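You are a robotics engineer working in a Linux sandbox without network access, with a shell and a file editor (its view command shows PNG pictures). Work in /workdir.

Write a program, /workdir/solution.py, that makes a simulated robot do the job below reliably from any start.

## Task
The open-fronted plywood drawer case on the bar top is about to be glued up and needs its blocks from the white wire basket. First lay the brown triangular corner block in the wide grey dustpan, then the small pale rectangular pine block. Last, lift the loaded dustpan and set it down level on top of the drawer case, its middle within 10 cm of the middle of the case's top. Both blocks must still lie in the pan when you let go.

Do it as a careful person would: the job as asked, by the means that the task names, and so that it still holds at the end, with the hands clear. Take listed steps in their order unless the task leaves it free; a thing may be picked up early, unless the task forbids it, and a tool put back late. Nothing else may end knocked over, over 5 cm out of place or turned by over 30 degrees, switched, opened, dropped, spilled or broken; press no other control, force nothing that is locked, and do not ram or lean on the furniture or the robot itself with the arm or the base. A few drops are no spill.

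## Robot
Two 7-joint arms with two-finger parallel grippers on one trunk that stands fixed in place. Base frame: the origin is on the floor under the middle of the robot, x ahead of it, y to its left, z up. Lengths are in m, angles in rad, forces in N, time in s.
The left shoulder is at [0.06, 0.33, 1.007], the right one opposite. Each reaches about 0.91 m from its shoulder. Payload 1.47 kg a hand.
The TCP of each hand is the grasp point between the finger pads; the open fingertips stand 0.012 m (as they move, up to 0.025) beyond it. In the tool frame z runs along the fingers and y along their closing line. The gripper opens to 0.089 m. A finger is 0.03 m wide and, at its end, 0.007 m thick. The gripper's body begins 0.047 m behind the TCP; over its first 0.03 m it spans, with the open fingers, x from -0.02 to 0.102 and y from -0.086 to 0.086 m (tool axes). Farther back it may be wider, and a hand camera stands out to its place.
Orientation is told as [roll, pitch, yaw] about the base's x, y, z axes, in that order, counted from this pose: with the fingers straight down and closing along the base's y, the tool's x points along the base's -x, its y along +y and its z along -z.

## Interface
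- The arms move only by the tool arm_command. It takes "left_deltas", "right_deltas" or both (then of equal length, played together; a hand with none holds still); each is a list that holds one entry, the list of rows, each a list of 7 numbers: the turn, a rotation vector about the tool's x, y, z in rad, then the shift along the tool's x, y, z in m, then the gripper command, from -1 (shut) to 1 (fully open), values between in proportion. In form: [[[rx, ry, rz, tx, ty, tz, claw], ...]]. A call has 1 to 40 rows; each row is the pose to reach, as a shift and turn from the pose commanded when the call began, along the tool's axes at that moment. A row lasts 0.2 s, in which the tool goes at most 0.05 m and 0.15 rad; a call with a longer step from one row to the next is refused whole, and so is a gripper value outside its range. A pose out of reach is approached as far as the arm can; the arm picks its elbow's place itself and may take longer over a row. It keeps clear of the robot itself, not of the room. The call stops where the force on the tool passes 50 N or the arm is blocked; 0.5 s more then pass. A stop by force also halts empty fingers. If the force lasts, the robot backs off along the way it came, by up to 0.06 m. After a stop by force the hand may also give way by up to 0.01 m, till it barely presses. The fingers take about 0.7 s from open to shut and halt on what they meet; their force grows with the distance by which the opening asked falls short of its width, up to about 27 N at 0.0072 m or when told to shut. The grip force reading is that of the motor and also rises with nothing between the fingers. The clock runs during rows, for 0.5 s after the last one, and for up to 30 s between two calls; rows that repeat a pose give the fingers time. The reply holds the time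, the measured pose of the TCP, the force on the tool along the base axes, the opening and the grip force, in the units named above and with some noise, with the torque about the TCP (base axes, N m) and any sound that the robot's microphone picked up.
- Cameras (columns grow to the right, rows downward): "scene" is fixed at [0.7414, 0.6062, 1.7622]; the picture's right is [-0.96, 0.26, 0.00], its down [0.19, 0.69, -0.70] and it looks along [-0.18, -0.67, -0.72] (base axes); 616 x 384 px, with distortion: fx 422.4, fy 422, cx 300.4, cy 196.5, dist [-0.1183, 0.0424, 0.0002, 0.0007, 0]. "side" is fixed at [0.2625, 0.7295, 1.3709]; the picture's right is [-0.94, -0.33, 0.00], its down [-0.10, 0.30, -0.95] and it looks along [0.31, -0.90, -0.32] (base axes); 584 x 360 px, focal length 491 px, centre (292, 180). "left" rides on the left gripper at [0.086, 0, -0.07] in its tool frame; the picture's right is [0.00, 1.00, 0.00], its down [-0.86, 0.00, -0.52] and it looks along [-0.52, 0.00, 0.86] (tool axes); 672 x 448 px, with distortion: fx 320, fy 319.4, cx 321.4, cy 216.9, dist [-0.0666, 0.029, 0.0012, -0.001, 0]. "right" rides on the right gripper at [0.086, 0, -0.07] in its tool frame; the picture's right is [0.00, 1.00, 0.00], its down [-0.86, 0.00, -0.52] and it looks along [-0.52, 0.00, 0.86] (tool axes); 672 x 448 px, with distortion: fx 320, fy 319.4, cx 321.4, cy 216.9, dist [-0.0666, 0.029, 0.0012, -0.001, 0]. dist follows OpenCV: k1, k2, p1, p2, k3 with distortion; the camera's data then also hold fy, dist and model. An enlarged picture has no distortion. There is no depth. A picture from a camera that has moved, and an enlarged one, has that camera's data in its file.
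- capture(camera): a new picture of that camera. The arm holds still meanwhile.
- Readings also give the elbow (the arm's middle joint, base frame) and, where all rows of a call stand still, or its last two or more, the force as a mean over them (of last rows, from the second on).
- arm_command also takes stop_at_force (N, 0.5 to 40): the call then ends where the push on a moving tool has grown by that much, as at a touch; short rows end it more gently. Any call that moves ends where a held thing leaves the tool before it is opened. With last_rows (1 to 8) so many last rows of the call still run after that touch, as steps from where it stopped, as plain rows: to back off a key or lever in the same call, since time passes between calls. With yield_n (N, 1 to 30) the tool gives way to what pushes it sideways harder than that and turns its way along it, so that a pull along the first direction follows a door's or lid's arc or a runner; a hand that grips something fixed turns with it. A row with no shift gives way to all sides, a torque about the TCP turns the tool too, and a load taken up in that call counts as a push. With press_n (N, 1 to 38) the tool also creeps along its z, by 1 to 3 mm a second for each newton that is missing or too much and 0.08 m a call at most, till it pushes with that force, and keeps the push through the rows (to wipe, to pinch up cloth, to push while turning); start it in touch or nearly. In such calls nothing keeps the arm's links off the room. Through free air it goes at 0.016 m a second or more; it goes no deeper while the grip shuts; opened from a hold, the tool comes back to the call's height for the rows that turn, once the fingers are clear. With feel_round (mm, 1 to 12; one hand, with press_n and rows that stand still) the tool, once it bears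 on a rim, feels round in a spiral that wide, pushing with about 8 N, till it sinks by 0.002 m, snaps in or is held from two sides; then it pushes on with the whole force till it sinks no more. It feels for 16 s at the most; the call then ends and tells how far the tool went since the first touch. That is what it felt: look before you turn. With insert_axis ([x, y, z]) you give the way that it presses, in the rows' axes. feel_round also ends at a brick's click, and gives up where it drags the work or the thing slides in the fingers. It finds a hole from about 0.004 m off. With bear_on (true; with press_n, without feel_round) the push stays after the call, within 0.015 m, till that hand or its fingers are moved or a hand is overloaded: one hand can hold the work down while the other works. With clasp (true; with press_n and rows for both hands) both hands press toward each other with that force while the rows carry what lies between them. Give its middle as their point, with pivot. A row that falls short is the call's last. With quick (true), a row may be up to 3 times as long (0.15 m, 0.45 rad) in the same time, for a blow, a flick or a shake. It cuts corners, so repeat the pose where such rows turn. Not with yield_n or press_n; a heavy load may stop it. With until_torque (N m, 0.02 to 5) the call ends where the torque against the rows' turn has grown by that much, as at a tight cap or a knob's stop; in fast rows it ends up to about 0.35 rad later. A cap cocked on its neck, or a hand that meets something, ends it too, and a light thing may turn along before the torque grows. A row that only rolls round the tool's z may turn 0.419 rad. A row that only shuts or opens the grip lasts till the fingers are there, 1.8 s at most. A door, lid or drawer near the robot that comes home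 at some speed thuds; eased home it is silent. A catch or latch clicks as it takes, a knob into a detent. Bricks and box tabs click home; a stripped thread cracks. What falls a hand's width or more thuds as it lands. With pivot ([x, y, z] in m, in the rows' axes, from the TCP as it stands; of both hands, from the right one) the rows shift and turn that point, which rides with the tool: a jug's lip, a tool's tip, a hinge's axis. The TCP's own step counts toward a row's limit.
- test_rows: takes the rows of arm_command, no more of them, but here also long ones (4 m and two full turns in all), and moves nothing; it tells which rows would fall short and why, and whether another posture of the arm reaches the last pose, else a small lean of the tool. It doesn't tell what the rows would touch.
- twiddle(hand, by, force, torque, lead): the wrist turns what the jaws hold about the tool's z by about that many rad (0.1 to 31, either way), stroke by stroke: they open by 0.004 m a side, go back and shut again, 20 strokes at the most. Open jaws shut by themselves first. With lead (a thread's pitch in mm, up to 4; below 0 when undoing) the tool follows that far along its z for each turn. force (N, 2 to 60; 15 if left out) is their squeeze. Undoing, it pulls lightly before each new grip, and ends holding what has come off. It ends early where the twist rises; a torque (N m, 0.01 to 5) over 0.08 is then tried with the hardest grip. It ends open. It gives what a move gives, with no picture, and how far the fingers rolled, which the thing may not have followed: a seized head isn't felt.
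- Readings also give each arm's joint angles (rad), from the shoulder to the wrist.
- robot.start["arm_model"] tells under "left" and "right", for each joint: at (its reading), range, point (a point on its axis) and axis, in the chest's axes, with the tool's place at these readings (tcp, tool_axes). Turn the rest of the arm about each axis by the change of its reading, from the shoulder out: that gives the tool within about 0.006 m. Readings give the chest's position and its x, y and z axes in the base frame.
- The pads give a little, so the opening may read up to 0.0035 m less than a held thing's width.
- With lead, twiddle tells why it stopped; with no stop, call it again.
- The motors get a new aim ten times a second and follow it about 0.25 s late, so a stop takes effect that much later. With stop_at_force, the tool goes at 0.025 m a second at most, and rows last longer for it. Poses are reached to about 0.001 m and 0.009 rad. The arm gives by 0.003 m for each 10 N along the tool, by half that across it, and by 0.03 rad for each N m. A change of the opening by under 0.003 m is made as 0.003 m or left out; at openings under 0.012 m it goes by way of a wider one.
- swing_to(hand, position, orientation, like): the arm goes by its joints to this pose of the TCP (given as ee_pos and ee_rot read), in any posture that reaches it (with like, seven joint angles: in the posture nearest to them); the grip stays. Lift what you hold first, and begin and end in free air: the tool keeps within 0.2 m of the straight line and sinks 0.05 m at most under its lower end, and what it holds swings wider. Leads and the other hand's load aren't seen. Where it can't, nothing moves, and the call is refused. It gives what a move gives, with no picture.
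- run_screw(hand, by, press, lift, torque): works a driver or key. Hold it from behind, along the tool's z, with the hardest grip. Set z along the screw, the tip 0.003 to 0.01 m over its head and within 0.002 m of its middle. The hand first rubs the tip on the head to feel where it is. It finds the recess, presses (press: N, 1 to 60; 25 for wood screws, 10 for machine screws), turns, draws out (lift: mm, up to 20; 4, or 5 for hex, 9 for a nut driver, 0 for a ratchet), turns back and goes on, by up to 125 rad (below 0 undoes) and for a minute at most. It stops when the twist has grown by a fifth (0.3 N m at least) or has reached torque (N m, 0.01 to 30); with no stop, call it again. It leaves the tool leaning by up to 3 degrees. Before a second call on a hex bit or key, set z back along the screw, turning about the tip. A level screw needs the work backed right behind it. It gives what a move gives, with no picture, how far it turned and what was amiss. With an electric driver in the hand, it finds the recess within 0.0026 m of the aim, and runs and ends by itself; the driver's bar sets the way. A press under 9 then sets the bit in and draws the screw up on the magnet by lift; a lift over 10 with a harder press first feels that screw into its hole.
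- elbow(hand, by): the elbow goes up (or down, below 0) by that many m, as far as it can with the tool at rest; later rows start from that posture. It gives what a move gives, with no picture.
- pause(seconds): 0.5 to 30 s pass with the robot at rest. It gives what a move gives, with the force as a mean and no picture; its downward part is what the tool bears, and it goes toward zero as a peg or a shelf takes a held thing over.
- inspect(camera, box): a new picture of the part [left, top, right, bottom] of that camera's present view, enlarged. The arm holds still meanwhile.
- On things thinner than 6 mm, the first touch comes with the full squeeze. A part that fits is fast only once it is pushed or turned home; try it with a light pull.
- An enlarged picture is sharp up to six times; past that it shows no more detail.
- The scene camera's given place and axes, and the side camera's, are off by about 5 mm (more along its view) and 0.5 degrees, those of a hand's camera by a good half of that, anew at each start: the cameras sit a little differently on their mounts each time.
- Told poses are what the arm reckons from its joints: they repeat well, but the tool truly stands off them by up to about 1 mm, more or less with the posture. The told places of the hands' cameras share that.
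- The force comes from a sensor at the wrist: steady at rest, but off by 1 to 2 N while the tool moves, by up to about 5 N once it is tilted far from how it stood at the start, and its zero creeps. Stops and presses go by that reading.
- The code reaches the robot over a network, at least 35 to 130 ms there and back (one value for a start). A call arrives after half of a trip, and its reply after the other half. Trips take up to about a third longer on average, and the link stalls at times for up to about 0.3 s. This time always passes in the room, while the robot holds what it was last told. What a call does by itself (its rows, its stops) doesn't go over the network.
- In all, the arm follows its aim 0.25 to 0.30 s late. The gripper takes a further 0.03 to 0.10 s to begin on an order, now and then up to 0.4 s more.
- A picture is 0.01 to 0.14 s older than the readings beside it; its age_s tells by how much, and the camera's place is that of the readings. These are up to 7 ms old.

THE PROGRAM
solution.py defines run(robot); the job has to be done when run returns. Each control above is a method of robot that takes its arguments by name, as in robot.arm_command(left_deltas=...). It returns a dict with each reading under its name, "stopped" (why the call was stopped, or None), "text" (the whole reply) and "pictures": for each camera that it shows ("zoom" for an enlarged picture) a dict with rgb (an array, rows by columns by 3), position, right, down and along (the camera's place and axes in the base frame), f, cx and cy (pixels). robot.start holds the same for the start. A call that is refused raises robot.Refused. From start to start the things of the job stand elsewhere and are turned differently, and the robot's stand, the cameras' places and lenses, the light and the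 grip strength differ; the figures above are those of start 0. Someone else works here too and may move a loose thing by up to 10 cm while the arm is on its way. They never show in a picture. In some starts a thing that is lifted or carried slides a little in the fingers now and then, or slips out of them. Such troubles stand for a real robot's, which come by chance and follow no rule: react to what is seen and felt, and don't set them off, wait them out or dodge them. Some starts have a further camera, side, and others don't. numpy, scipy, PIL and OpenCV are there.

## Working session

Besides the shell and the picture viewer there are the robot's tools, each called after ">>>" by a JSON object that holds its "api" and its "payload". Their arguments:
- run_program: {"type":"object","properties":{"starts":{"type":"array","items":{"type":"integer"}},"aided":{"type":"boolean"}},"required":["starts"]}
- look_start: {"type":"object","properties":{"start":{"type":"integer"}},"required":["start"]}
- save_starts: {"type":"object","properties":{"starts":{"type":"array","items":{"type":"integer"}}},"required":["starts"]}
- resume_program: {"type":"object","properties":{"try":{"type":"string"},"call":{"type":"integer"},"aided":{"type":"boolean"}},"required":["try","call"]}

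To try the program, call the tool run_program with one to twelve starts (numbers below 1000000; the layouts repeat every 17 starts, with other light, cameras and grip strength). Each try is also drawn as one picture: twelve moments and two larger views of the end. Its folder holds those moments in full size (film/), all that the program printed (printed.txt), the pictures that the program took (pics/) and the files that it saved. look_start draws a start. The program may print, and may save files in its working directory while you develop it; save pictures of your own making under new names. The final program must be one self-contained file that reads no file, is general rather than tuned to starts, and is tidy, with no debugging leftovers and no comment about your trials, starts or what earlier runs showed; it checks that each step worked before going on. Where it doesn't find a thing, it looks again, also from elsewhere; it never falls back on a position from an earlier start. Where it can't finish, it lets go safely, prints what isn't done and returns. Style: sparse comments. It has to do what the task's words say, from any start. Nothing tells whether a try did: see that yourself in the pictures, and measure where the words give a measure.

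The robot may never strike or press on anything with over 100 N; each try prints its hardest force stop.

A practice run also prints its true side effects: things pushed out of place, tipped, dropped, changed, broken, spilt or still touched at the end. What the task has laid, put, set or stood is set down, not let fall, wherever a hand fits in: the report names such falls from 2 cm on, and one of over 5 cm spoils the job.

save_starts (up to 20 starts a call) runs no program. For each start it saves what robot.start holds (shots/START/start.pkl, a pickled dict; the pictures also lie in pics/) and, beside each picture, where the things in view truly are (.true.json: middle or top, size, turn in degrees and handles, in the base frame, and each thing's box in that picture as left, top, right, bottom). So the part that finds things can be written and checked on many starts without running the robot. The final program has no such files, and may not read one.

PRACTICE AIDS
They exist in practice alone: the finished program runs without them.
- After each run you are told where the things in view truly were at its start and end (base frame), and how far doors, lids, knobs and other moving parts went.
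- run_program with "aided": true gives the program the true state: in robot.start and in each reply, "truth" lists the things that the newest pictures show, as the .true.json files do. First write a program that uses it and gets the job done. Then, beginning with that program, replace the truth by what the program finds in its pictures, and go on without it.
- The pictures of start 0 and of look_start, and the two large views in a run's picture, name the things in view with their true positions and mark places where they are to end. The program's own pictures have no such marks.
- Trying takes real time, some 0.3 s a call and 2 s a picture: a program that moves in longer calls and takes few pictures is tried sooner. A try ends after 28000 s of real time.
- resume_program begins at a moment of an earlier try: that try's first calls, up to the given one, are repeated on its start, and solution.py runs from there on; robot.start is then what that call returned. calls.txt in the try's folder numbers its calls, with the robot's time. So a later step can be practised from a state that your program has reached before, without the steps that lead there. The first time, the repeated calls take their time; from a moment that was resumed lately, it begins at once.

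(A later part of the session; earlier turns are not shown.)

```bash
cd /workdir; ls; ls src dev; cat dev/build.sh; wc -l src/*; cat src/a_geometry.py
```

```text
__pycache__
dev
pics
runs
shots
solution.py
src
start0
dev:
ana.py
base.py
build.sh
cam.py
data.py
dbg.py
e1.py
e2.py
e3.py
e4.py
e5.py
fake.py
gripmap.py
inc.py
inpan.py
lg.sh
logwrap.py
m1.png
m2.png
mm.py
mont.py
offplan.py
ov0.py
p1.py
p2.py
p3.py
p4.py
p5.py
p6.py
p7.py
p8.py
s1.py
s2.py
s3.py
stub.py
summ.py
t1.py
t2.py
t3.py
vm.py
x1.py

src:
a_geometry.py
b_sight.py
c_arm.py
d_plan.py
e_job.py
#!/bin/bash
# usage: build.sh stub|dev|final
cd /workdir
join() { for f in "$@"; do cat $f; echo; echo; done; }
case $1 in
 stub) join src/a_geometry.py dev/stub.py src/c_arm.py src/d_plan.py src/e_job.py dev/logwrap.py > solution.py;;
 dev) join src/a_geometry.py src/b_*.py src/c_arm.py src/d_plan.py src/e_job.py dev/logwrap.py > solution.py;;
 final) join src/a_geometry.py src/b_*.py src/c_arm.py src/d_plan.py src/e_job.py | sed -e :a -e '/^\n*$/{$d;N;ba' -e '}' > solution.py;;
esac
python3 -m py_compile solution.py && rm -rf __pycache__; wc -l solution.py
  203 src/a_geometry.py
  206 src/b_sight.py
  187 src/c_arm.py
  259 src/d_plan.py
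  149 src/e_job.py
 1004 total
"""Lay the corner block, then the pine block, in the dustpan and set the pan on the drawer case."""
from dataclasses import dataclass
from functools import cache
from itertools import product

import cv2
import numpy as np
from scipy.spatial import ConvexHull
from scipy.spatial.transform import Rotation

BAR = 0.895             # height of the bar top
CRUISE = 1.17           # TCP height that clears everything on the bar
FULL_OPEN = 0.0887
CASE_HEIGHT = 0.14
SCREW_HEIGHT = 0.025    # screws may stand proud near the ends of the case's top
BASKET_FLOOR, BASKET_RIM, BASKET_TOP = 0.006, 0.154, 0.172
PAN_BACK, PAN_STRIP, PAN_LIP, PAN_SIDE = -0.043, 0.126, 0.1685, 0.12
PAN_FLOOR, PAN_WALL, PAN_TOP = 0.003, 0.047, 0.064
HANDLE_END, HANDLE_RADIUS, HANDLE_AXIS = -0.17, 0.011, 0.047
CORNER, PINE, PAN, BASKET, CASE = "corner block", "pine block", "dustpan", "basket", "drawer case"
BLOCKS = (CORNER, PINE)
UPRIGHT, SHIFTING, FREE = (1, 1, 0, 0, 0, 1), (1, 1, 1, 0, 0, 0), (1, 1, 1, 1, 1, 1)


class Setback(Exception):
    """A step did not go as planned."""


# ---------------------------------------------------------------- geometry

def frame(x=0.0, y=0.0, z=0.0, yaw=0.0):
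    """An upright frame, or a stack of them."""
    c, s = np.cos(yaw), np.sin(yaw)
    entries = np.stack(np.broadcast_arrays(c, -s, 0, x, s, c, 0, y, 0, 0, 1, z, 0, 0, 0, 1), -1)
    return entries.reshape(*entries.shape[:-1], 4, 4)


def grid(*axes):
    return np.stack(np.meshgrid(*axes, indexing="ij"), -1).reshape(-1, len(axes))


def tool_pose(position, heading, tilt=0.0, roll=0.0):
    """The hand camera lies toward heading; tilt swings the fingers that way."""
    pose = frame(*position)
    pose[:3, :3] = Rotation.from_euler("ZYX", [heading, -tilt, roll]).as_matrix() * [1, -1, -1]
    return pose


def tool_angles(pose):
    return Rotation.from_matrix(pose[:3, :3] * [1, -1, -1]).as_euler("ZYX") * [1, -1, 1]


def yaw_of(pose):
    return np.arctan2(pose[..., 1, 0], pose[..., 0, 0])


def wrap(angle):
    return (angle + np.pi) % (2 * np.pi) - np.pi


def unit(vectors):
    return vectors / np.linalg.norm(vectors, axis=-1, keepdims=True)


def raised(pose, by):
    return frame(z=by) @ pose


def at_height(pose, z):
    pose = pose.copy()
    pose[..., 2, 3] = z
    return pose


def nudged(poses, steps):
    """Poses shifted, and turned about their own origins, by steps of six numbers."""
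    turns = Rotation.from_rotvec(steps[..., 3:].reshape(-1, 3)).as_matrix().reshape(*steps.shape[:-1], 3, 3)
    result = np.broadcast_to(poses, (*steps.shape[:-1], 4, 4)).copy()
    result[..., :3, :3] = turns @ result[..., :3, :3]
    result[..., :3, 3] += steps[..., :3]
    return result


def moved(pose, points):
    """Points (n x 2 or n x 3) of a frame, or of a stack of frames, in the parent frame."""
    k = points.shape[-1]
    return points @ np.swapaxes(pose[..., :k, :k], -1, -2) + pose[..., None, :k, 3]


def apart(a, b):
    """Distance and angle between two poses."""
    turn = Rotation.from_matrix(a[:3, :3].T @ b[:3, :3]).magnitude()
    return np.linalg.norm(a[:3, 3] - b[:3, 3]), turn


def box(x0, x1, y0, y1):
    return np.array([[x0, y0], [x1, y0], [x1, y1], [x0, y1]], float)


def along_edges(polygon, step):
    ends = zip(polygon, np.roll(polygon, -1, axis=0))
    return np.vstack([np.linspace(a, b, int(np.linalg.norm(b - a) / step) + 1, endpoint=False)
                      for a, b in ends])


def outside(polygon, points):
    """How far points lie outside a convex, counter-clockwise polygon (below 0: inside)."""
    edges = np.roll(polygon, -1, axis=0) - polygon
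    normals = unit(edges[:, ::-1] * [1, -1])
    return (points[..., :2] @ normals.T - (normals * polygon).sum(1)).max(-1)


OUTLINE = {
    CORNER: np.array([[-0.05, -0.05], [0.05, -0.05], [-0.05, 0.05]]),
    PINE: box(-0.0575, 0.0575, -0.0175, 0.0175),
    PAN: box(PAN_BACK, PAN_LIP, -PAN_SIDE, PAN_SIDE),
    BASKET: box(-0.1, 0.1, -0.18, 0.18),
    CASE: box(-0.2, 0.2, -0.13, 0.13),
}
HEIGHT = {CORNER: 0.038, PINE: 0.019, PAN: PAN_WALL, BASKET: BASKET_RIM, CASE: CASE_HEIGHT}
CORNERS = {name: np.array([[*xy, z] for xy in OUTLINE[name] for z in (0, HEIGHT[name])]) for name in OUTLINE}
HANDLE = box(HANDLE_END, PAN_BACK, -HANDLE_RADIUS, HANDLE_RADIUS)
WALLS = {
    PAN: [(box(PAN_BACK, PAN_BACK + 0.012, -PAN_SIDE, PAN_SIDE), PAN_WALL), (HANDLE, PAN_TOP),
          (box(PAN_BACK, PAN_LIP, -PAN_SIDE, 0.003 - PAN_SIDE), PAN_WALL),
          (box(PAN_BACK, PAN_LIP, PAN_SIDE - 0.003, PAN_SIDE), PAN_WALL)],
    BASKET: [(box(-0.104, -0.097, -0.18, 0.18), BASKET_RIM), (box(0.097, 0.104, -0.18, 0.18), BASKET_RIM),
             (box(-0.1, 0.1, -0.197, -0.177), BASKET_TOP), (box(-0.1, 0.1, 0.177, 0.197), BASKET_TOP)],
}


def resting(name, roll, yaw):
    """The pose in which a thing that is turned like this stands on the origin."""
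    pose = np.eye(4)
    pose[:3, :3] = Rotation.from_euler("zx", [yaw, roll], degrees=True).as_matrix()
    corners = moved(pose, CORNERS[name])
    pose[:3, 3] = -np.append(corners[:, :2].mean(0), corners[:, 2].min())
    return pose


# A block lies flat, unless it has tumbled onto a narrow side.
STANCES = {CORNER: [resting(CORNER, 0, 0), resting(CORNER, 90, 0), resting(CORNER, 90, -135)],
           PINE: [resting(PINE, 0, 0), resting(PINE, 90, 0)]}


def stance_of(name, pose):
    return int(np.argmax([stance[2, :3] @ pose[2, :3] for stance in STANCES[name]]))


def footprint(name, pose):
    corners = moved(pose, CORNERS[name])[:, :2]
    return corners[ConvexHull(corners).vertices]


def displacement(name, a, b):
    return np.linalg.norm(moved(a, CORNERS[name]) - moved(b, CORNERS[name]), axis=1).max()


def solids(poses, names):
    """The named things as upright prisms: outline and height of the top."""
    prisms = []
    for name in names:
        pose = poses[name]
        if name in WALLS:
            prisms += [(moved(pose, outline), pose[2, 3] + top) for outline, top in WALLS[name]]
        else:
            prisms.append((footprint(name, pose), moved(pose, CORNERS[name])[:, 2].max()))
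    return prisms


def clearance(points, radii, prisms):
    gap = np.full(points.shape[:-1], 1.0)
    for outline, top in prisms:
        gap = np.minimum(gap, np.maximum(outside(outline, points), points[..., 2] - top))
    return (gap - radii).min(-1)


def fingertip(opening):
    """How far the fingertips stand beyond the TCP; they advance on an arc as they shut."""
    return np.sqrt(0.055 ** 2 - (opening / 2 - 0.009) ** 2) - 0.03


@cache
def hand_spheres(opening):
    """Centres (tool frame) and radii of spheres that cover the hand."""
    y, tip = opening / 2, fingertip(opening)
    limbs = [((0, -0.032, -0.069), (0, 0.032, -0.069), 0.024),
             ((0, -0.02, -0.105), (0, 0.02, -0.105), 0.036),
             ((0, -0.013, -0.16), (0, 0.013, -0.16), 0.04),
             ((0, 0, -0.2), (0, 0, -0.25), 0.048),
             ((0.04, 0, -0.125), (0.085, 0, -0.093), 0.009)]
    for s in (-1, 1):
        limbs += [((-0.049, s * 0.012, -0.088), (-0.049, s * 0.012, -0.116), 0.008),
                  ((0.097, s * 0.006, -0.075), (0.105, s * 0.006, -0.09), 0.008),
                  ((-0.012, s * (y + 0.0035), tip - 0.003), (0.012, s * (y + 0.0035), tip - 0.003), 0.004),
                  ((-0.009, s * (y + 0.007), tip - 0.018), (0.009, s * (y + 0.007), tip - 0.018), 0.007),
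                  ((-0.008, s * (y + 0.009), tip - 0.04), (0.008, s * (y + 0.009), tip - 0.04), 0.009),
                  ((0, s * (y + 0.012), tip - 0.05), (0, s * (y + 0.035), tip - 0.083), 0.009)]
    spheres = np.array([[*centre, r] for a, b, r in limbs
                        for centre in np.linspace(a, b, int(np.linalg.norm(np.subtract(a, b)) / (2 * r)) + 2)])
    return spheres[:, :3], spheres[:, 3]
```

```bash
cd /workdir; cat src/b_sight.py
```

```text
# ---------------------------------------------------------------- sight

def ramp(values, low, high):
    return np.clip((values - low) / (high - low), 0, 1)


def thin_grey(light, warmth):
    grey = ramp(warmth, -0.01, -0.11) * ramp(light, -0.9, -0.6)
    return 6 * cv2.morphologyEx(grey, cv2.MORPH_TOPHAT, np.ones((21, 21)))


# Cues are worked out from log brightness and warmth of colour, both relative to the bar top.
CUES = {
    "brown": lambda light, warmth: 3 * ramp(warmth, 0.15, 0.42) * ramp(warmth, 0.95, 0.75),
    "pale": lambda light, warmth: 2.5 * ramp(warmth, -0.01, 0.11) * ramp(warmth, 0.6, 0.4),
    "bright": lambda light, warmth: 5 * ramp(light, -0.7, 0.0) * ramp(warmth, -0.1, 0.05),
    "yellow": lambda light, warmth: 6 * ramp(warmth, -0.15, 0.35),
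    "grey": lambda light, warmth: 2 * ramp(warmth, 0.05, -0.12) + 3 * ramp(light, 0, -1.2),
    "black": lambda light, warmth: 3 * ramp(light, -0.8, -1.8),
    "wire": thin_grey,
}


class View:
    """An undistorted picture with its camera."""

    def __init__(self, picture):
        f, cx, cy = picture["f"], picture["cx"], picture["cy"]
        lens = np.array([[f, 0, cx], [0, picture.get("fy", f), cy], [0, 0, 1]])
        rgb = cv2.undistort(np.float32(picture["rgb"]), lens, np.array(picture.get("dist", [0.0] * 5)))
        logs = np.log(cv2.GaussianBlur(rgb, (0, 0), 0.7) + 8)
        self.light, self.warmth = logs.mean(2), logs @ np.float32([0.5, 0.5, -1])
        self.f, self.position = f, np.array(picture["position"])
        self.rays = lens @ np.array([picture["right"], picture["down"], picture["along"]])
        self.hidden = np.zeros(rgb.shape[:2], np.uint8)
        self.maps = {}

    def pixels(self, points):
        """Columns and rows of points; NaN behind the camera."""
        u, v, depth = ((points - self.position) @ self.rays.T).T
        return np.array([u, v]) / np.where(depth > 0.01, depth, np.nan)

    def colours(self, points):
        u, v = self.pixels(points)
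        return [read(self.masked(image), u[None], v[None])[0] for image in (self.light, self.warmth)]

    def bar_colour(self):
        light, warmth = self.colours(grid(np.arange(0.45, 1, 0.02), np.arange(-0.8, 0.8, 0.02), [BAR]))
        lit = light > np.nanpercentile(light, 75) - 0.25
        return np.median(light[lit]), np.median(warmth[lit])

    def balance(self, light, warmth):
        self.light -= light
        self.warmth -= warmth

    def hide(self, corners):
        pixels = self.pixels(corners).T
        if np.isfinite(pixels).all():
            cv2.fillConvexPoly(self.hidden, cv2.convexHull(np.ascontiguousarray(pixels, np.int32)), 1)
        self.maps.clear()

    def masked(self, image):
        return np.where(self.hidden, np.float32("nan"), image)

    def cue(self, name, blur):
        if (name, blur) not in self.maps:
            image = CUES[name](self.light, self.warmth)
            self.maps[name, blur] = self.masked(cv2.GaussianBlur(image, (0, 0), blur) if blur else image)
        return self.maps[name, blur]


def read(image, u, v):
    u, v = (np.float32(np.where(np.isnan(c), -9, c)) for c in (u, v))
    return cv2.remap(image, u, v, cv2.INTER_LINEAR, borderValue=np.nan)


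class Edges:
    """Short pieces of edge, each between two faces whose tone in one cue is known."""

    def __init__(self, cue, edges, step, inset=1.0, outset=0.0, doubt=0.3):
        self.cue, self.inset, self.outset, self.doubt = cue, inset, outset, doubt
        pieces = []
        for a, b, left, right in edges:
            stops = np.linspace([*a, 1], [*b, 1], max(round(np.linalg.norm(np.subtract(a, b)) / step), 1) + 1)
            faces = [value for normal, tone in (left, right) for value in (*normal, -np.dot(normal, a), tone)]
            pieces += [[*start, *end, *faces] for start, end in zip(stops, stops[1:])]
        self.starts, self.ends, self.left, self.right = np.split(np.float32(pieces).T, [4, 8, 13])

    def evidence(self, view, poses, reach):
        """For each pose: the length of edge borne out less the length missed, and the length in sight."""
        eye = np.float32(np.linalg.inv(poses) @ [*view.position, 1])
        tone = (eye @ self.left[:4] >= 0) * self.left[4] - (eye @ self.right[:4] >= 0) * self.right[4]
        camera = np.float32(np.column_stack([view.rays, -view.rays @ view.position]) @ poses).transpose(1, 0, 2)
        a, b = camera @ self.starts, camera @ self.ends
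        scale = view.f / np.where(np.minimum(a[2], b[2]) > 0.03, a[2], np.nan)
        a, b = a[:2] / a[2], b[:2] / b[2]
        middle, length = (a + b) / 2, np.hypot(*(b - a)) + 1e-6
        inward = np.array([b[1] - a[1], a[0] - b[0]]) * (np.sign(tone) / length)
        offset = np.maximum(reach * scale, 1.5)
        image = view.cue(self.cue, int(0.4 * reach * view.f / np.median(np.linalg.norm(eye[:, :3], axis=1))))
        contrast = np.tanh(read(image, *(middle + inward * (offset * self.inset)))
                           - read(image, *(middle - inward * (offset + self.outset * scale))))
        weight = abs(tone) * length / scale
        return np.array([np.nansum(weight * (contrast - self.doubt), 1), np.nansum(weight * np.isfinite(contrast), 1)])


def prism_edges(outline, low, high, top=1.0, side=1.0, up=(0, 0, 1), axes=(0, 1, 2)):
    """Edges of a prism with the normals and tones of their faces; those that face up have the tone top."""
    under, over = (np.column_stack([outline, [z] * len(outline)])[:, axes] for z in (low, high))
    faces = [over, under[::-1]] + [[under[i - 1], under[i], over[i], over[i - 1]] for i in range(len(outline))]
    sides = {}
    for face in faces:
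        normal = unit(np.cross(face[1] - face[0], face[2] - face[1]))
        for i in range(len(face)):
            sides[tuple(face[i - 1]), tuple(face[i])] = normal, top if normal @ up > 0.5 else side
    return [(a, b, sides[a, b], sides[b, a]) for a, b in sides if a < b and sides[a, b][1] + sides[b, a][1]]


def flat_edges(outline, z):
    return [((*outline[i - 1], z), (*outline[i], z), ((0, 0, 0), 1.0), ((0, 0, 0), 0.0)) for i in range(len(outline))]


class Looks:
    """How a thing shows in pictures: its edges, the length of them that one good view holds, and its radius."""

    def __init__(self, parts, length, radius, step=None, period=2 * np.pi, stance=np.eye(4)):
        self.parts, self.length, self.radius, self.step, self.period, self.stance = parts, length, radius, step, period, stance

    def evidence(self, views, poses, reach):
        chunks = [sum(part.evidence(view, poses[i:i + 4000], reach) for part in self.parts for view in views)
                  for i in range(0, len(poses), 4000)]
        return np.hstack(chunks) / self.length

    def refine(self, views, poses, reach, freedom=UPRIGHT, finest=0.0015):
        """The best match near any of the poses."""
        random = np.random.default_rng(0)
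        spread = 0.7 * np.multiply(freedom, [1, 1, 1] + [1 / self.radius] * 3)
        for reach in np.geomspace(reach, finest, 10):
            steps = random.normal(size=(len(poses), 60 * sum(freedom), 6)) * spread * reach
            support = self.evidence(views, nudged(poses[:, None], steps).reshape(-1, 4, 4), reach)[0]
            best = np.argsort(-support.reshape(len(poses), -1))[:, :15, None]
            poses = nudged(poses, np.take_along_axis(steps, best, 1).mean(1))
            support, seen = self.evidence(views, poses, max(reach, 2 * finest))
            poses = poses[np.argsort(-support)[:max(round(0.75 * len(poses)), 1)]]
        seen = seen[support.argmax()]
        return Match(poses[0], support.max() / max(seen, 0.6), seen)

    def search(self, views, area, ground):
        """The best match within an area (x0, x1, y0, y1), standing at the heights ground(places)."""
        spots = grid(np.arange(*area[:2], self.step), np.arange(*area[2:], self.step),
                     np.arange(0, self.period, self.step / self.radius))
        poses = frame(*spots.T[:2], ground(spots), spots[:, 2]) @ self.stance
        support = self.evidence(views, poses, 0.8 * self.step)[0]
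        seeds = []
        for _ in range(16):
            seeds.append(support.argmax())
            dx, dy, turn = (spots - spots[seeds[-1]]).T
            support[(np.hypot(dx, dy) < 1.9 * self.step) & (abs(wrap(turn)) < 0.5)] = -np.inf
        return self.refine(views, poses[seeds], 0.8 * self.step)


@dataclass
class Match:
    pose: np.ndarray
    quality: float      # about 0.5 for a true match and 0 for none
    seen: float         # how much of the thing was in sight, in good views


def block_looks(name, stance):
    shape = OUTLINE[name], 0, HEIGHT[name]
    if name == CORNER:
        return Looks([Edges("brown", prism_edges(*shape), 0.015)], 0.36, 0.05, 0.012, stance=stance)
    top = prism_edges(*shape, side=0, up=stance[2, :3])
    return Looks([Edges("pale", prism_edges(*shape), 0.015), Edges("bright", top, 0.015)], 0.6, 0.05, 0.01, np.pi, stance)


def pan_looks():
    profile = np.array([[0, PAN_BACK], [PAN_WALL, PAN_BACK], [PAN_WALL, 0.006], [PAN_FLOOR, PAN_LIP], [0, PAN_LIP]])
    return Looks([Edges("grey", prism_edges(profile, -PAN_SIDE, PAN_SIDE, side=0.25, axes=(1, 2, 0)), 0.025),
                  Edges("grey", flat_edges(HANDLE, HANDLE_AXIS), 0.02, inset=0.5),
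                  Edges("black", flat_edges(box(PAN_STRIP, PAN_LIP, -PAN_SIDE, PAN_SIDE), PAN_FLOOR), 0.03)],
                 1.8, 0.14, 0.025)


def basket_looks():
    wires = [[(x, -0.16), (x, 0.16)] for x in (-0.099, 0.099)] + [[(-0.08, y), (0.08, y)] for y in (-0.179, 0.179)]
    edges = [edge for wire in wires for z in (0.003, BASKET_RIM - 0.003) for edge in flat_edges(wire, z)]
    return Looks([Edges("wire", edges, 0.04, inset=0, outset=0.006, doubt=0.05)], 3.8, 0.18, 0.02, np.pi)


def pad_looks(opening):
    y, tip = opening / 2 + 0.0008, fingertip(opening)
    pads = [prism_edges(box(-0.015, 0.015, low, low + 0.007), tip - 0.037, tip) for low in (y, -y - 0.007)]
    return Looks([Edges("black", pad, 0.004) for pad in pads], 0.2, 0.05)


def finger_hulls(opening):
    y, tip = opening / 2, fingertip(opening)
    sections = [(0.009, 0.001), (0.014, -0.038), (0.04, -0.075)]
    return [np.array([[x, side * (y + out), tip + z] for thickness, z in sections[i:i + 2]
                      for x in (-0.017, 0.017) for out in (0, thickness)]) for side in (-1, 1) for i in (0, 1)]


LOOKS = {name: [block_looks(name, stance) for stance in STANCES[name]] for name in BLOCKS}
LOOKS[PAN], LOOKS[BASKET] = [pan_looks()], [basket_looks()]
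LOOKS[CASE] = [Looks([Edges("yellow", prism_edges(OUTLINE[CASE], 0, CASE_HEIGHT, top=0.3), 0.03)], 1.2, 0.2, 0.03, np.pi)]
```

```bash
cd /workdir; cat src/c_arm.py src/d_plan.py
```

```text
# ---------------------------------------------------------------- arms

class Arm:
    STRETCH = 0.632     # greatest shoulder-to-wrist distance that is planned with
    TWIST = 2.6         # greatest turn of the hand from the middle of its range

    def __init__(self, robot, name, readings):
        self.robot, self.name, self.readings = robot, name, readings
        model = robot.start["arm_model"][name]
        self.shoulder = np.add(model["point"][0], robot.start["chest position"])
        self.winding = -np.sign(np.dot(model["axis"][6], model["tool_axes"][2]))
        self.opening = FULL_OPEN
        self.holding = None

    @property
    def pose(self):
        pose = frame(*self.readings[self.name + "_ee_pos"])
        pose[:3, :3] = Rotation.from_euler("xyz", self.readings[self.name + "_ee_rot"]).as_matrix() * [-1, 1, -1]
        return pose

    @property
    def gap(self):
        return self.readings[self.name + "_finger_gap"]

    def bearing(self, point):
        return np.arctan2(point[1] - self.shoulder[1], point[0] - self.shoulder[0])

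    def wrist(self, poses):
        """Centre of the wrist and twist of the hand at these tool poses."""
        axis = poses[..., :3, 2]
        knuckle = poses[..., :3, 3] - 0.247 * axis
        outward = knuckle - self.shoulder
        outward = unit(outward - axis * (outward * axis).sum(-1, keepdims=True))
        twist = np.arccos(np.clip((outward * poses[..., :3, 0]).sum(-1), -1, 1))
        return knuckle - 0.076 * outward, twist

    def strain(self, *poses):
        """A cost that grows toward the limits of the arm and is infinite beyond them."""
        cost = 0.0
        for pose in poses:
            wrist, twist = self.wrist(pose)
            stretch = np.linalg.norm(wrist - self.shoulder, axis=-1)
            radius = np.linalg.norm((wrist - self.shoulder)[..., :2], axis=-1)
            here = 30 * np.maximum(stretch - 0.59, 0) + np.maximum(twist - 1.6, 0) + 0.1 * twist
            possible = (stretch < self.STRETCH) & (radius > 0.17) & (twist < self.TWIST)
            cost = np.maximum(cost, np.where(possible, here, np.inf))
        return cost

    def room(self, poses, opening, prisms):
        """Least distance from the hand and wrist at these poses to the prisms."""
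        centres, radii = hand_spheres(opening)
        points = np.concatenate([moved(poses, centres), self.wrist(poses)[0][..., None, :]], axis=-2)
        return clearance(points, np.append(radii, 0.06), prisms)

    def eased(self, pose):
        """The pose with the fingers swung outward as far as it takes to reach it."""
        bearing = self.bearing(pose[:3, 3])
        axis = np.array([np.sin(bearing), -np.cos(bearing), 0])
        for swing in np.arange(0, 1.0, 0.05):
            trial = pose.copy()
            trial[:3, :3] = Rotation.from_rotvec(swing * axis).as_matrix() @ pose[:3, :3]
            if np.linalg.norm(self.wrist(trial)[0] - self.shoulder) < self.STRETCH - 0.01:
                break
        return trial

    def coordinates(self, pose, twist=0.0):
        """Position and angles of a pose, with the heading wound as near to this twist of the hand as can be."""
        heading, tilt, roll = tool_angles(pose)
        centre = self.bearing(pose[:3, 3]) + twist
        return np.array([*pose[:3, 3], centre + wrap(heading - centre), tilt, roll])

    def between(self, a, b, count):
        return [tool_pose(v[:3], *v[3:]) for v in np.linspace(a, b, count + 1)]

    def path(self, waypoints, step, turn):
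        """Short steps through the waypoints; large turns go through the middle of the hand's range."""
        poses, last = [], self.coordinates(self.pose, self.winding * self.readings[self.name + "_joint angles"][6])
        for waypoint in waypoints:
            goal = self.coordinates(waypoint)
            if abs(wrap(goal[3] - last[3])) < 0.3:
                goal[3] = last[3] + wrap(goal[3] - last[3])
            probes = self.between(last, goal, 8)
            need = 8 * np.max([apart(a, b) for a, b in zip(probes, probes[1:])], axis=0) / [step, turn]
            poses += self.between(last, goal, int(need.max()) + 1)[1:]
            last = goal
        return poses

    def send(self, poses, **options):
        origin, rows = np.linalg.inv(self.pose), []
        claw = 2 * self.opening / FULL_OPEN - 1
        for pose in poses:
            delta = origin @ pose
            rows.append([float(v) for v in (*Rotation.from_matrix(delta[:3, :3]).as_rotvec(), *delta[:3, 3], claw)])
        reply = self.robot.arm_command(**{self.name + "_deltas": [rows]}, **options)
        self.readings.update(reply)
        return reply["stopped"]

    def move(self, *waypoints, step=0.04, turn=0.12):
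        """Go through free air; raises if the arm is stopped, falls short or loses its load."""
        poses = self.path(waypoints, step, turn)
        chunk = min(40, int(2.8 / turn))
        for i in range(0, len(poses), chunk):
            stopped = self.send(poses[i:i + chunk])
            self.check_hold()
            shift, angle = apart(self.pose, poses[i:i + chunk][-1])
            if stopped or shift > 0.012 or angle > 0.08:
                raise Setback(f"the {self.name} arm did not arrive ({stopped or 'out of reach'})")

    def feel(self, goal, force):
        """Creep toward the goal until something is touched; returns the distance left."""
        poses = self.path([goal], 0.005, 0.05)
        for i in range(0, len(poses), 40):
            if self.send(poses[i:i + 40], stop_at_force=force):
                break
        return apart(self.pose, goal)[0]

    def set_fingers(self, opening):
        self.opening = opening
        self.send([self.pose])

    def check_hold(self):
        if self.holding and self.gap < max(self.holding.width - 0.012, 0.001):
            lost, self.holding = self.holding, None
            raise Setback(f"the {lost.name} slipped out of the fingers")

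    def grasp(self, grip):
        self.set_fingers(0.0)
        if self.gap < 0.001 or abs(self.gap - grip.width) > 0.005:
            self.set_fingers(grip.opening)
            raise Setback(f"the fingers did not close well on the {grip.name}")
        self.holding = grip

    def release(self):
        opening, self.holding = self.holding.opening, None
        self.set_fingers(opening)

    def raise_elbow(self):
        """Keep the elbow at its highest, so that the links stay off the things on the bar."""
        axis = unit(self.wrist(self.pose)[0] - self.shoulder)
        elbow = self.readings[self.name + "_elbow"] - self.shoulder
        elbow -= axis * (elbow @ axis)
        sag = np.linalg.norm(elbow) * np.linalg.norm(axis[:2]) - elbow[2]
        print(f"sag {sag:.3f}")
        if sag > 0.015:
            self.readings.update(self.robot.elbow(hand=self.name, by=float(sag)))

    def swing(self, goal):
        """Go by the joints into the posture that has the elbow up."""
        bearing = self.bearing(self.wrist(goal)[0])
        like = [-self.winding * bearing, 0.3, 0, 1.2, 0, 1.8, self.winding * wrap(tool_angles(goal)[0] - bearing)]
        angles = Rotation.from_matrix(goal[:3, :3] * [-1, 1, -1]).as_euler("xyz")
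        try:
            self.readings.update(self.robot.swing_to(
                hand=self.name, position=goal[:3, 3].tolist(), orientation=angles.tolist(), like=list(map(float, like))))
        except self.robot.Refused as e:
            print("swing refused", e)
        shift, angle = apart(self.pose, goal)
        if shift > 0.005 or angle > 0.05:
            self.move(goal)

    def travel(self, goal):
        """Rise to cruising height, cross over and come straight down to the goal."""
        start = self.pose
        shift, angle = apart(start, goal)
        if shift < 0.005 and angle < 0.03:
            return
        if np.linalg.norm((goal - start)[:2, 3]) < 0.03 and angle < 0.5:
            return self.move(goal)
        first, last = (self.eased(at_height(pose, CRUISE)) if pose[2, 3] < CRUISE - 0.005 else pose
                       for pose in (start, goal))
        if self.holding:
            self.move(first, last)
        else:
            if first is not start:
                self.move(first)
            self.swing(last)
        self.raise_elbow()
        if last is not goal:
            self.move(goal)

    def overlook(self):
        side = np.sign(self.shoulder[1])
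        self.travel(tool_pose((0.45, side * 0.26, 1.41), 0, 1.0))

    def park(self):
        side = np.sign(self.shoulder[1])
        self.travel(tool_pose((0.42, side * 0.56, 1.38), -side * 0.6, 1.0))
# ---------------------------------------------------------------- planning

@dataclass
class Grip:
    name: str
    pose: np.ndarray        # the tool in the frame of the thing
    width: float
    opening: float
    cost: float = 0.0
    side: int = 0           # side of the pan's handle on which the back wall is pinched


@dataclass
class Plan:
    cost: float
    arm: Arm
    grip: Grip
    goal: np.ndarray        # where the thing goes


def cheapest(plans):
    return min((p for p in plans if p and np.isfinite(p.cost)), key=lambda p: p.cost, default=None)


def best_few(costs, count):
    return np.argsort(costs)[:min(np.isfinite(costs).sum(), count)]


def tight(room, least, ample):
    return np.where(room < least, np.inf, 100 * np.maximum(ample - room, 0))


def yaw_apart(a, b):
    return abs(wrap(yaw_of(a) - yaw_of(b)))


def middle_in(poses, name, holder):
    return moved(np.linalg.inv(poses[holder]) @ poses[name], OUTLINE[name]).mean(0)


def within(poses, name, holder):
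    return name in poses and holder in poses and bool(outside(OUTLINE[holder], middle_in(poses, name, holder)) < 0)


def load_of(poses):
    return [name for name in (CORNER, PINE) if within(poses, name, PAN)]


def pinches(name):
    """Ways to pinch a block: place and heading of the tool, width, and cost."""
    if name == PINE:
        return [((x, 0), 0, 0.035, 15 * abs(x)) for x in np.arange(-0.04, 0.041, 0.005)]
    # Either one pad lies on the long side and the other on the right-angled edge, or both wedge an acute corner.
    ways = [((-0.025, -0.025), -np.pi / 4, 0.0707, 0)]
    for (tip, heading), depth in product((((0.05, -0.05), 7 * np.pi / 8), ((-0.05, 0.05), -3 * np.pi / 8)), (0.06, 0.08)):
        place = tip + (depth - 0.015) * np.array([np.cos(heading), np.sin(heading)])
        ways.append((place, heading, 2 * depth * np.tan(np.pi / 8), WEDGE_COST))
    return ways


WEDGE_COST = 2.0


@cache
def block_grips(name):
    grips = []
    for (place, heading, width, cost), flip, tilt, lift in product(
            pinches(name), (0, np.pi), np.radians(np.arange(-25, 26, 5)), (0.004, 0.022) if name == CORNER else (0.002,)):
        z = lift + fingertip(width) * np.cos(tilt) + 0.015 * abs(np.sin(tilt))
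        for play in (0.022, 0.012):
            grips.append(Grip(name, tool_pose((*place, z), heading + flip, tilt), width, min(width + play, FULL_OPEN),
                              cost + 2.5 * abs(tilt) + 80 * lift + 100 * (0.022 - play)))
    return grips


def pan_grips():
    """A plain pinch lets the pan swing down, so every grip here braces it by its shape."""
    # The fingertips bear on the back wall and the palm on the handle.
    grips = [Grip(PAN, tool_pose((PAN_BACK - 0.026, 0, 0.04), 0, np.pi / 4), 2 * HANDLE_RADIUS, 0.04)]
    # The pads lie flat on the back wall, leaning in under the handle.
    for side, tilt in product((-1, 1), np.radians(np.arange(10, 41, 5))):
        z = 0.007 + fingertip(0) * np.cos(tilt) + 0.015 * np.sin(tilt)
        y = (HANDLE_RADIUS + 0.02) / np.cos(tilt) - (HANDLE_AXIS - z) * np.tan(tilt)
        pose = tool_pose((PAN_BACK + 0.0015, side * y, z), -side * np.pi / 2, tilt)
        grips.append(Grip(PAN, pose, 0.003, 0.028, WALL_COST, side))
    return grips


WALL_COST = 1.0


def backed_off(tools):
    return tools @ frame(z=-0.06)


def hover_height(poses, name):
    return BAR + BASKET_TOP + 0.045 if within(poses, name, BASKET) else poses[name][2, 3] + 0.11


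def spots_in_pan(poses, name, side):
    """Places for a block (pan frame) and their costs; the heavy block goes to the given side."""
    spots = np.array([frame(x, y, PAN_FLOOR, yaw) for x, y, yaw in product(
        np.arange(0.01, 0.111, 0.01), np.arange(-0.1, 0.101, 0.01), np.radians(np.arange(0, 360, 15)))])
    corners = moved(spots, OUTLINE[name])
    middle = corners.mean(1)
    fits = outside(box(-0.012, PAN_STRIP + 0.005, 0.016 - PAN_SIDE, PAN_SIDE - 0.016), corners).max(1) < 0
    if name == CORNER:
        fits &= (side * corners[..., 1]).min(1) > -0.02
    for other in set(load_of(poses)) - {name}:
        taken = moved(np.linalg.inv(poses[PAN]) @ poses[other], OUTLINE[other])
        fits &= outside(taken, moved(spots, along_edges(OUTLINE[name], 0.01))).min(1) > 0.012
    costs = 8 * middle[:, 0] + (10 * abs(side * middle[:, 1] - 0.055) if name == CORNER else 0)
    return spots[fits], costs[fits]


def plan_lay(arm, poses, grip, spots):
    """The best place in the pan for a block that is held with this grip."""
    goals, costs = poses[PAN] @ spots[0], spots[1]
    tools = goals @ grip.pose
    costs = costs + arm.strain(tools, raised(tools, 0.075))
    best = best_few(costs, 400)
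    if not len(best):
        return None
    others = solids(poses, set(poses) - {grip.name})
    costs = costs[best] + tight(arm.room(tools[best], grip.opening, others), 0.005, 0.014)
    return cheapest([Plan(costs.min(), arm, grip, goals[best[costs.argmin()]])])


def plan_load(arms, poses, name, side):
    """The best arm, grip and place for bringing a block into the pan."""
    grips = block_grips(name)
    tools = poses[name] @ np.array([grip.pose for grip in grips])
    openings = np.array([grip.opening for grip in grips])
    others = solids(poses, set(poses) - {name})
    spots = spots_in_pan(poses, name, side)
    plans = []
    for arm in arms:
        rooms = np.empty(len(grips))
        for opening in set(openings):
            rooms[openings == opening] = arm.room(tools[openings == opening], opening, others)
        costs = (tight(rooms, 0.002, 0.015) * 2 + [grip.cost for grip in grips]
                 + arm.strain(tools, at_height(tools, hover_height(poses, name))))
        for i in best_few(costs, 24):
            plan = plan_lay(arm, poses, grips[i], spots)
            if plan:
                plan.cost += costs[i]
                plans.append(plan)
    return cheapest(plans)


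def pan_rim(step):
    return np.vstack([along_edges(OUTLINE[PAN], step), along_edges(HANDLE, step)])


def carry_height(poses, goal):
    """Height for the pan's underside that clears whatever lies on its way."""
    start = poses[PAN]
    places = np.linspace(start[:3, 3], goal[:3, 3], 12)
    yaws = np.linspace(0, wrap(yaw_of(goal) - yaw_of(start)), 12) + yaw_of(start)
    swept = moved(np.array([frame(*place, yaw) for place, yaw in zip(places, yaws)]), pan_rim(0.02))
    height = max(start[2, 3], goal[2, 3]) + 0.03
    for name, top, margin in ((CASE, CASE_HEIGHT + SCREW_HEIGHT, 0.015), (BASKET, BASKET_TOP, 0.03)):
        if name in poses and outside(moved(poses[name], OUTLINE[name]), swept).min() < margin:
            height = max(height, BAR + top + 0.025)
    return height


def plan_set_down(arm, poses, grip, goals, costs):
    """The best of the goals for the pan when it is held with this grip."""
    tool, ends = poses[PAN] @ grip.pose, goals @ grip.pose
    costs = (costs + tight(arm.room(ends, grip.opening, solids(poses, [BASKET, CASE])), 0.004, 0.004)
             + arm.strain(ends, raised(ends, 0.05), backed_off(ends)) + 0.3 * yaw_apart(ends, tool))
    for i in best_few(costs, 5):
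        height = carry_height(poses, goals[i]) + grip.pose[2, 3]
        way = arm.between(*(arm.coordinates(at_height(pose, height)) for pose in (tool, ends[i])), 6)
        if np.isfinite(arm.strain(*way)):
            return Plan(costs[i], arm, grip, goals[i])
    return None


def plan_carry(arms, poses, goals, goal_costs):
    """The best arm, grip and goal for carrying the pan."""
    load = load_of(poses)
    heavy_side = np.sign(middle_in(poses, CORNER, PAN)[1]) if CORNER in load else 0
    plans = []
    for arm, grip in product(arms, pan_grips()):
        tool = poses[PAN] @ grip.pose
        tools = np.array([tool, backed_off(tool)])
        room = min(arm.room(tools, grip.opening, solids(poses, [BASKET, CASE])).min() - 0.008,
                   arm.room(tool, grip.opening, solids(poses, load)) + 0.01)
        cost = grip.cost + tight(room, 0.002, 0.015) + arm.strain(*tools)
        if np.isfinite(cost) and grip.side * heavy_side >= 0:
            plans.append(plan_set_down(arm, poses, grip, goals, goal_costs + cost))
    return cheapest(plans)


def spots_on_case(case):
    """Places for the pan on the case, near the middle and clear of the screws, and their costs."""
    spots, costs = [], []
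    for yaw, x, y in product(np.radians(np.arange(0, 360, 10)), (-0.03, -0.015, 0, 0.015, 0.03), np.arange(-0.04, 0.041, 0.01)):
        spot = frame(x, y, CASE_HEIGHT, yaw) @ frame(x=-0.04)
        body = moved(spot, OUTLINE[PAN])
        if max(np.linalg.norm(spot[:2, 3]), np.linalg.norm(body.mean(0))) < 0.062 and abs(body[:, 0]).max() < 0.16:
            spots.append(case @ spot)
            costs.append(30 * np.hypot(x, y) + abs(np.sin(2 * yaw)))
    return np.array(spots), np.array(costs)


def plan_rest(arms, poses, blocks):
    """Cost of loading these blocks and delivering the pan from where it is; side for the heavy block."""
    best = (np.inf, 0)
    goals = spots_on_case(poses[CASE])
    for side in (-1, 1) if CORNER in blocks else (0,):
        cost, future = 0.0, dict(poses)
        for name in blocks:
            plan = plan_load(arms, future, name, side)
            if not plan:
                break
            cost, future[name] = cost + plan.cost, plan.goal
        else:
            delivery = plan_carry(arms, future, *goals)
            best = min(best, (cost + delivery.cost, side)) if delivery else best
    return best


def with_pan_at(poses, goal):
    shift = goal @ np.linalg.inv(poses[PAN])
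    riders = [PAN] + load_of(poses)
    return {name: shift @ pose if name in riders else pose for name, pose in poses.items()}


def plan_shift(arms, poses, blocks, clutter):
    """Move the pan to a bare spot on the bar from which the rest of the job is in reach."""
    pan = poses[PAN]
    spots = np.array([frame(pan[0, 3] + x, pan[1, 3] + y, BAR, yaw_of(pan) + turn) for x, y, turn in product(
        np.arange(-0.16, 0.161, 0.02), np.arange(-0.4, 0.401, 0.02), np.radians(np.arange(-120, 121, 15)))])
    body = moved(spots, OUTLINE[PAN]).mean(1)
    targets = [poses[name][:2, 3] for name in blocks] or [poses[CASE][:2, 3]]
    shoulder = min((arm.shoulder[:2] for arm in arms), key=lambda s: max(np.linalg.norm(t - s) for t in targets))
    costs = (np.linalg.norm(spots[:, :2, 3] - pan[:2, 3], axis=1) + 0.1 * yaw_apart(spots, pan)
             + 4 * np.maximum(np.linalg.norm(body - shoulder, axis=1) - 0.62, 0))
    rim = moved(spots, pan_rim(0.03))
    for name in set(poses) - {PAN, *load_of(poses)}:
        costs[outside(moved(poses[name], OUTLINE[name]), rim).min(1) < (0.05 if name == BASKET else 0.03)] = np.inf
    tried = []
    for i in best_few(costs, len(costs)):
        if any(apart(spots[i], t)[0] < 0.05 and apart(spots[i], t)[1] < 0.3 for t in tried):
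            continue
        if (outside(moved(spots[i], OUTLINE[PAN]), clutter) < 0.01).any():
            continue
        plan = plan_carry(arms, poses, spots[i][None], 0.0)
        if plan and np.isfinite(plan_rest(arms, with_pan_at(poses, spots[i]), blocks)[0]):
            return plan
        tried.append(spots[i])
        if len(tried) >= 25:
            break
    return None
```

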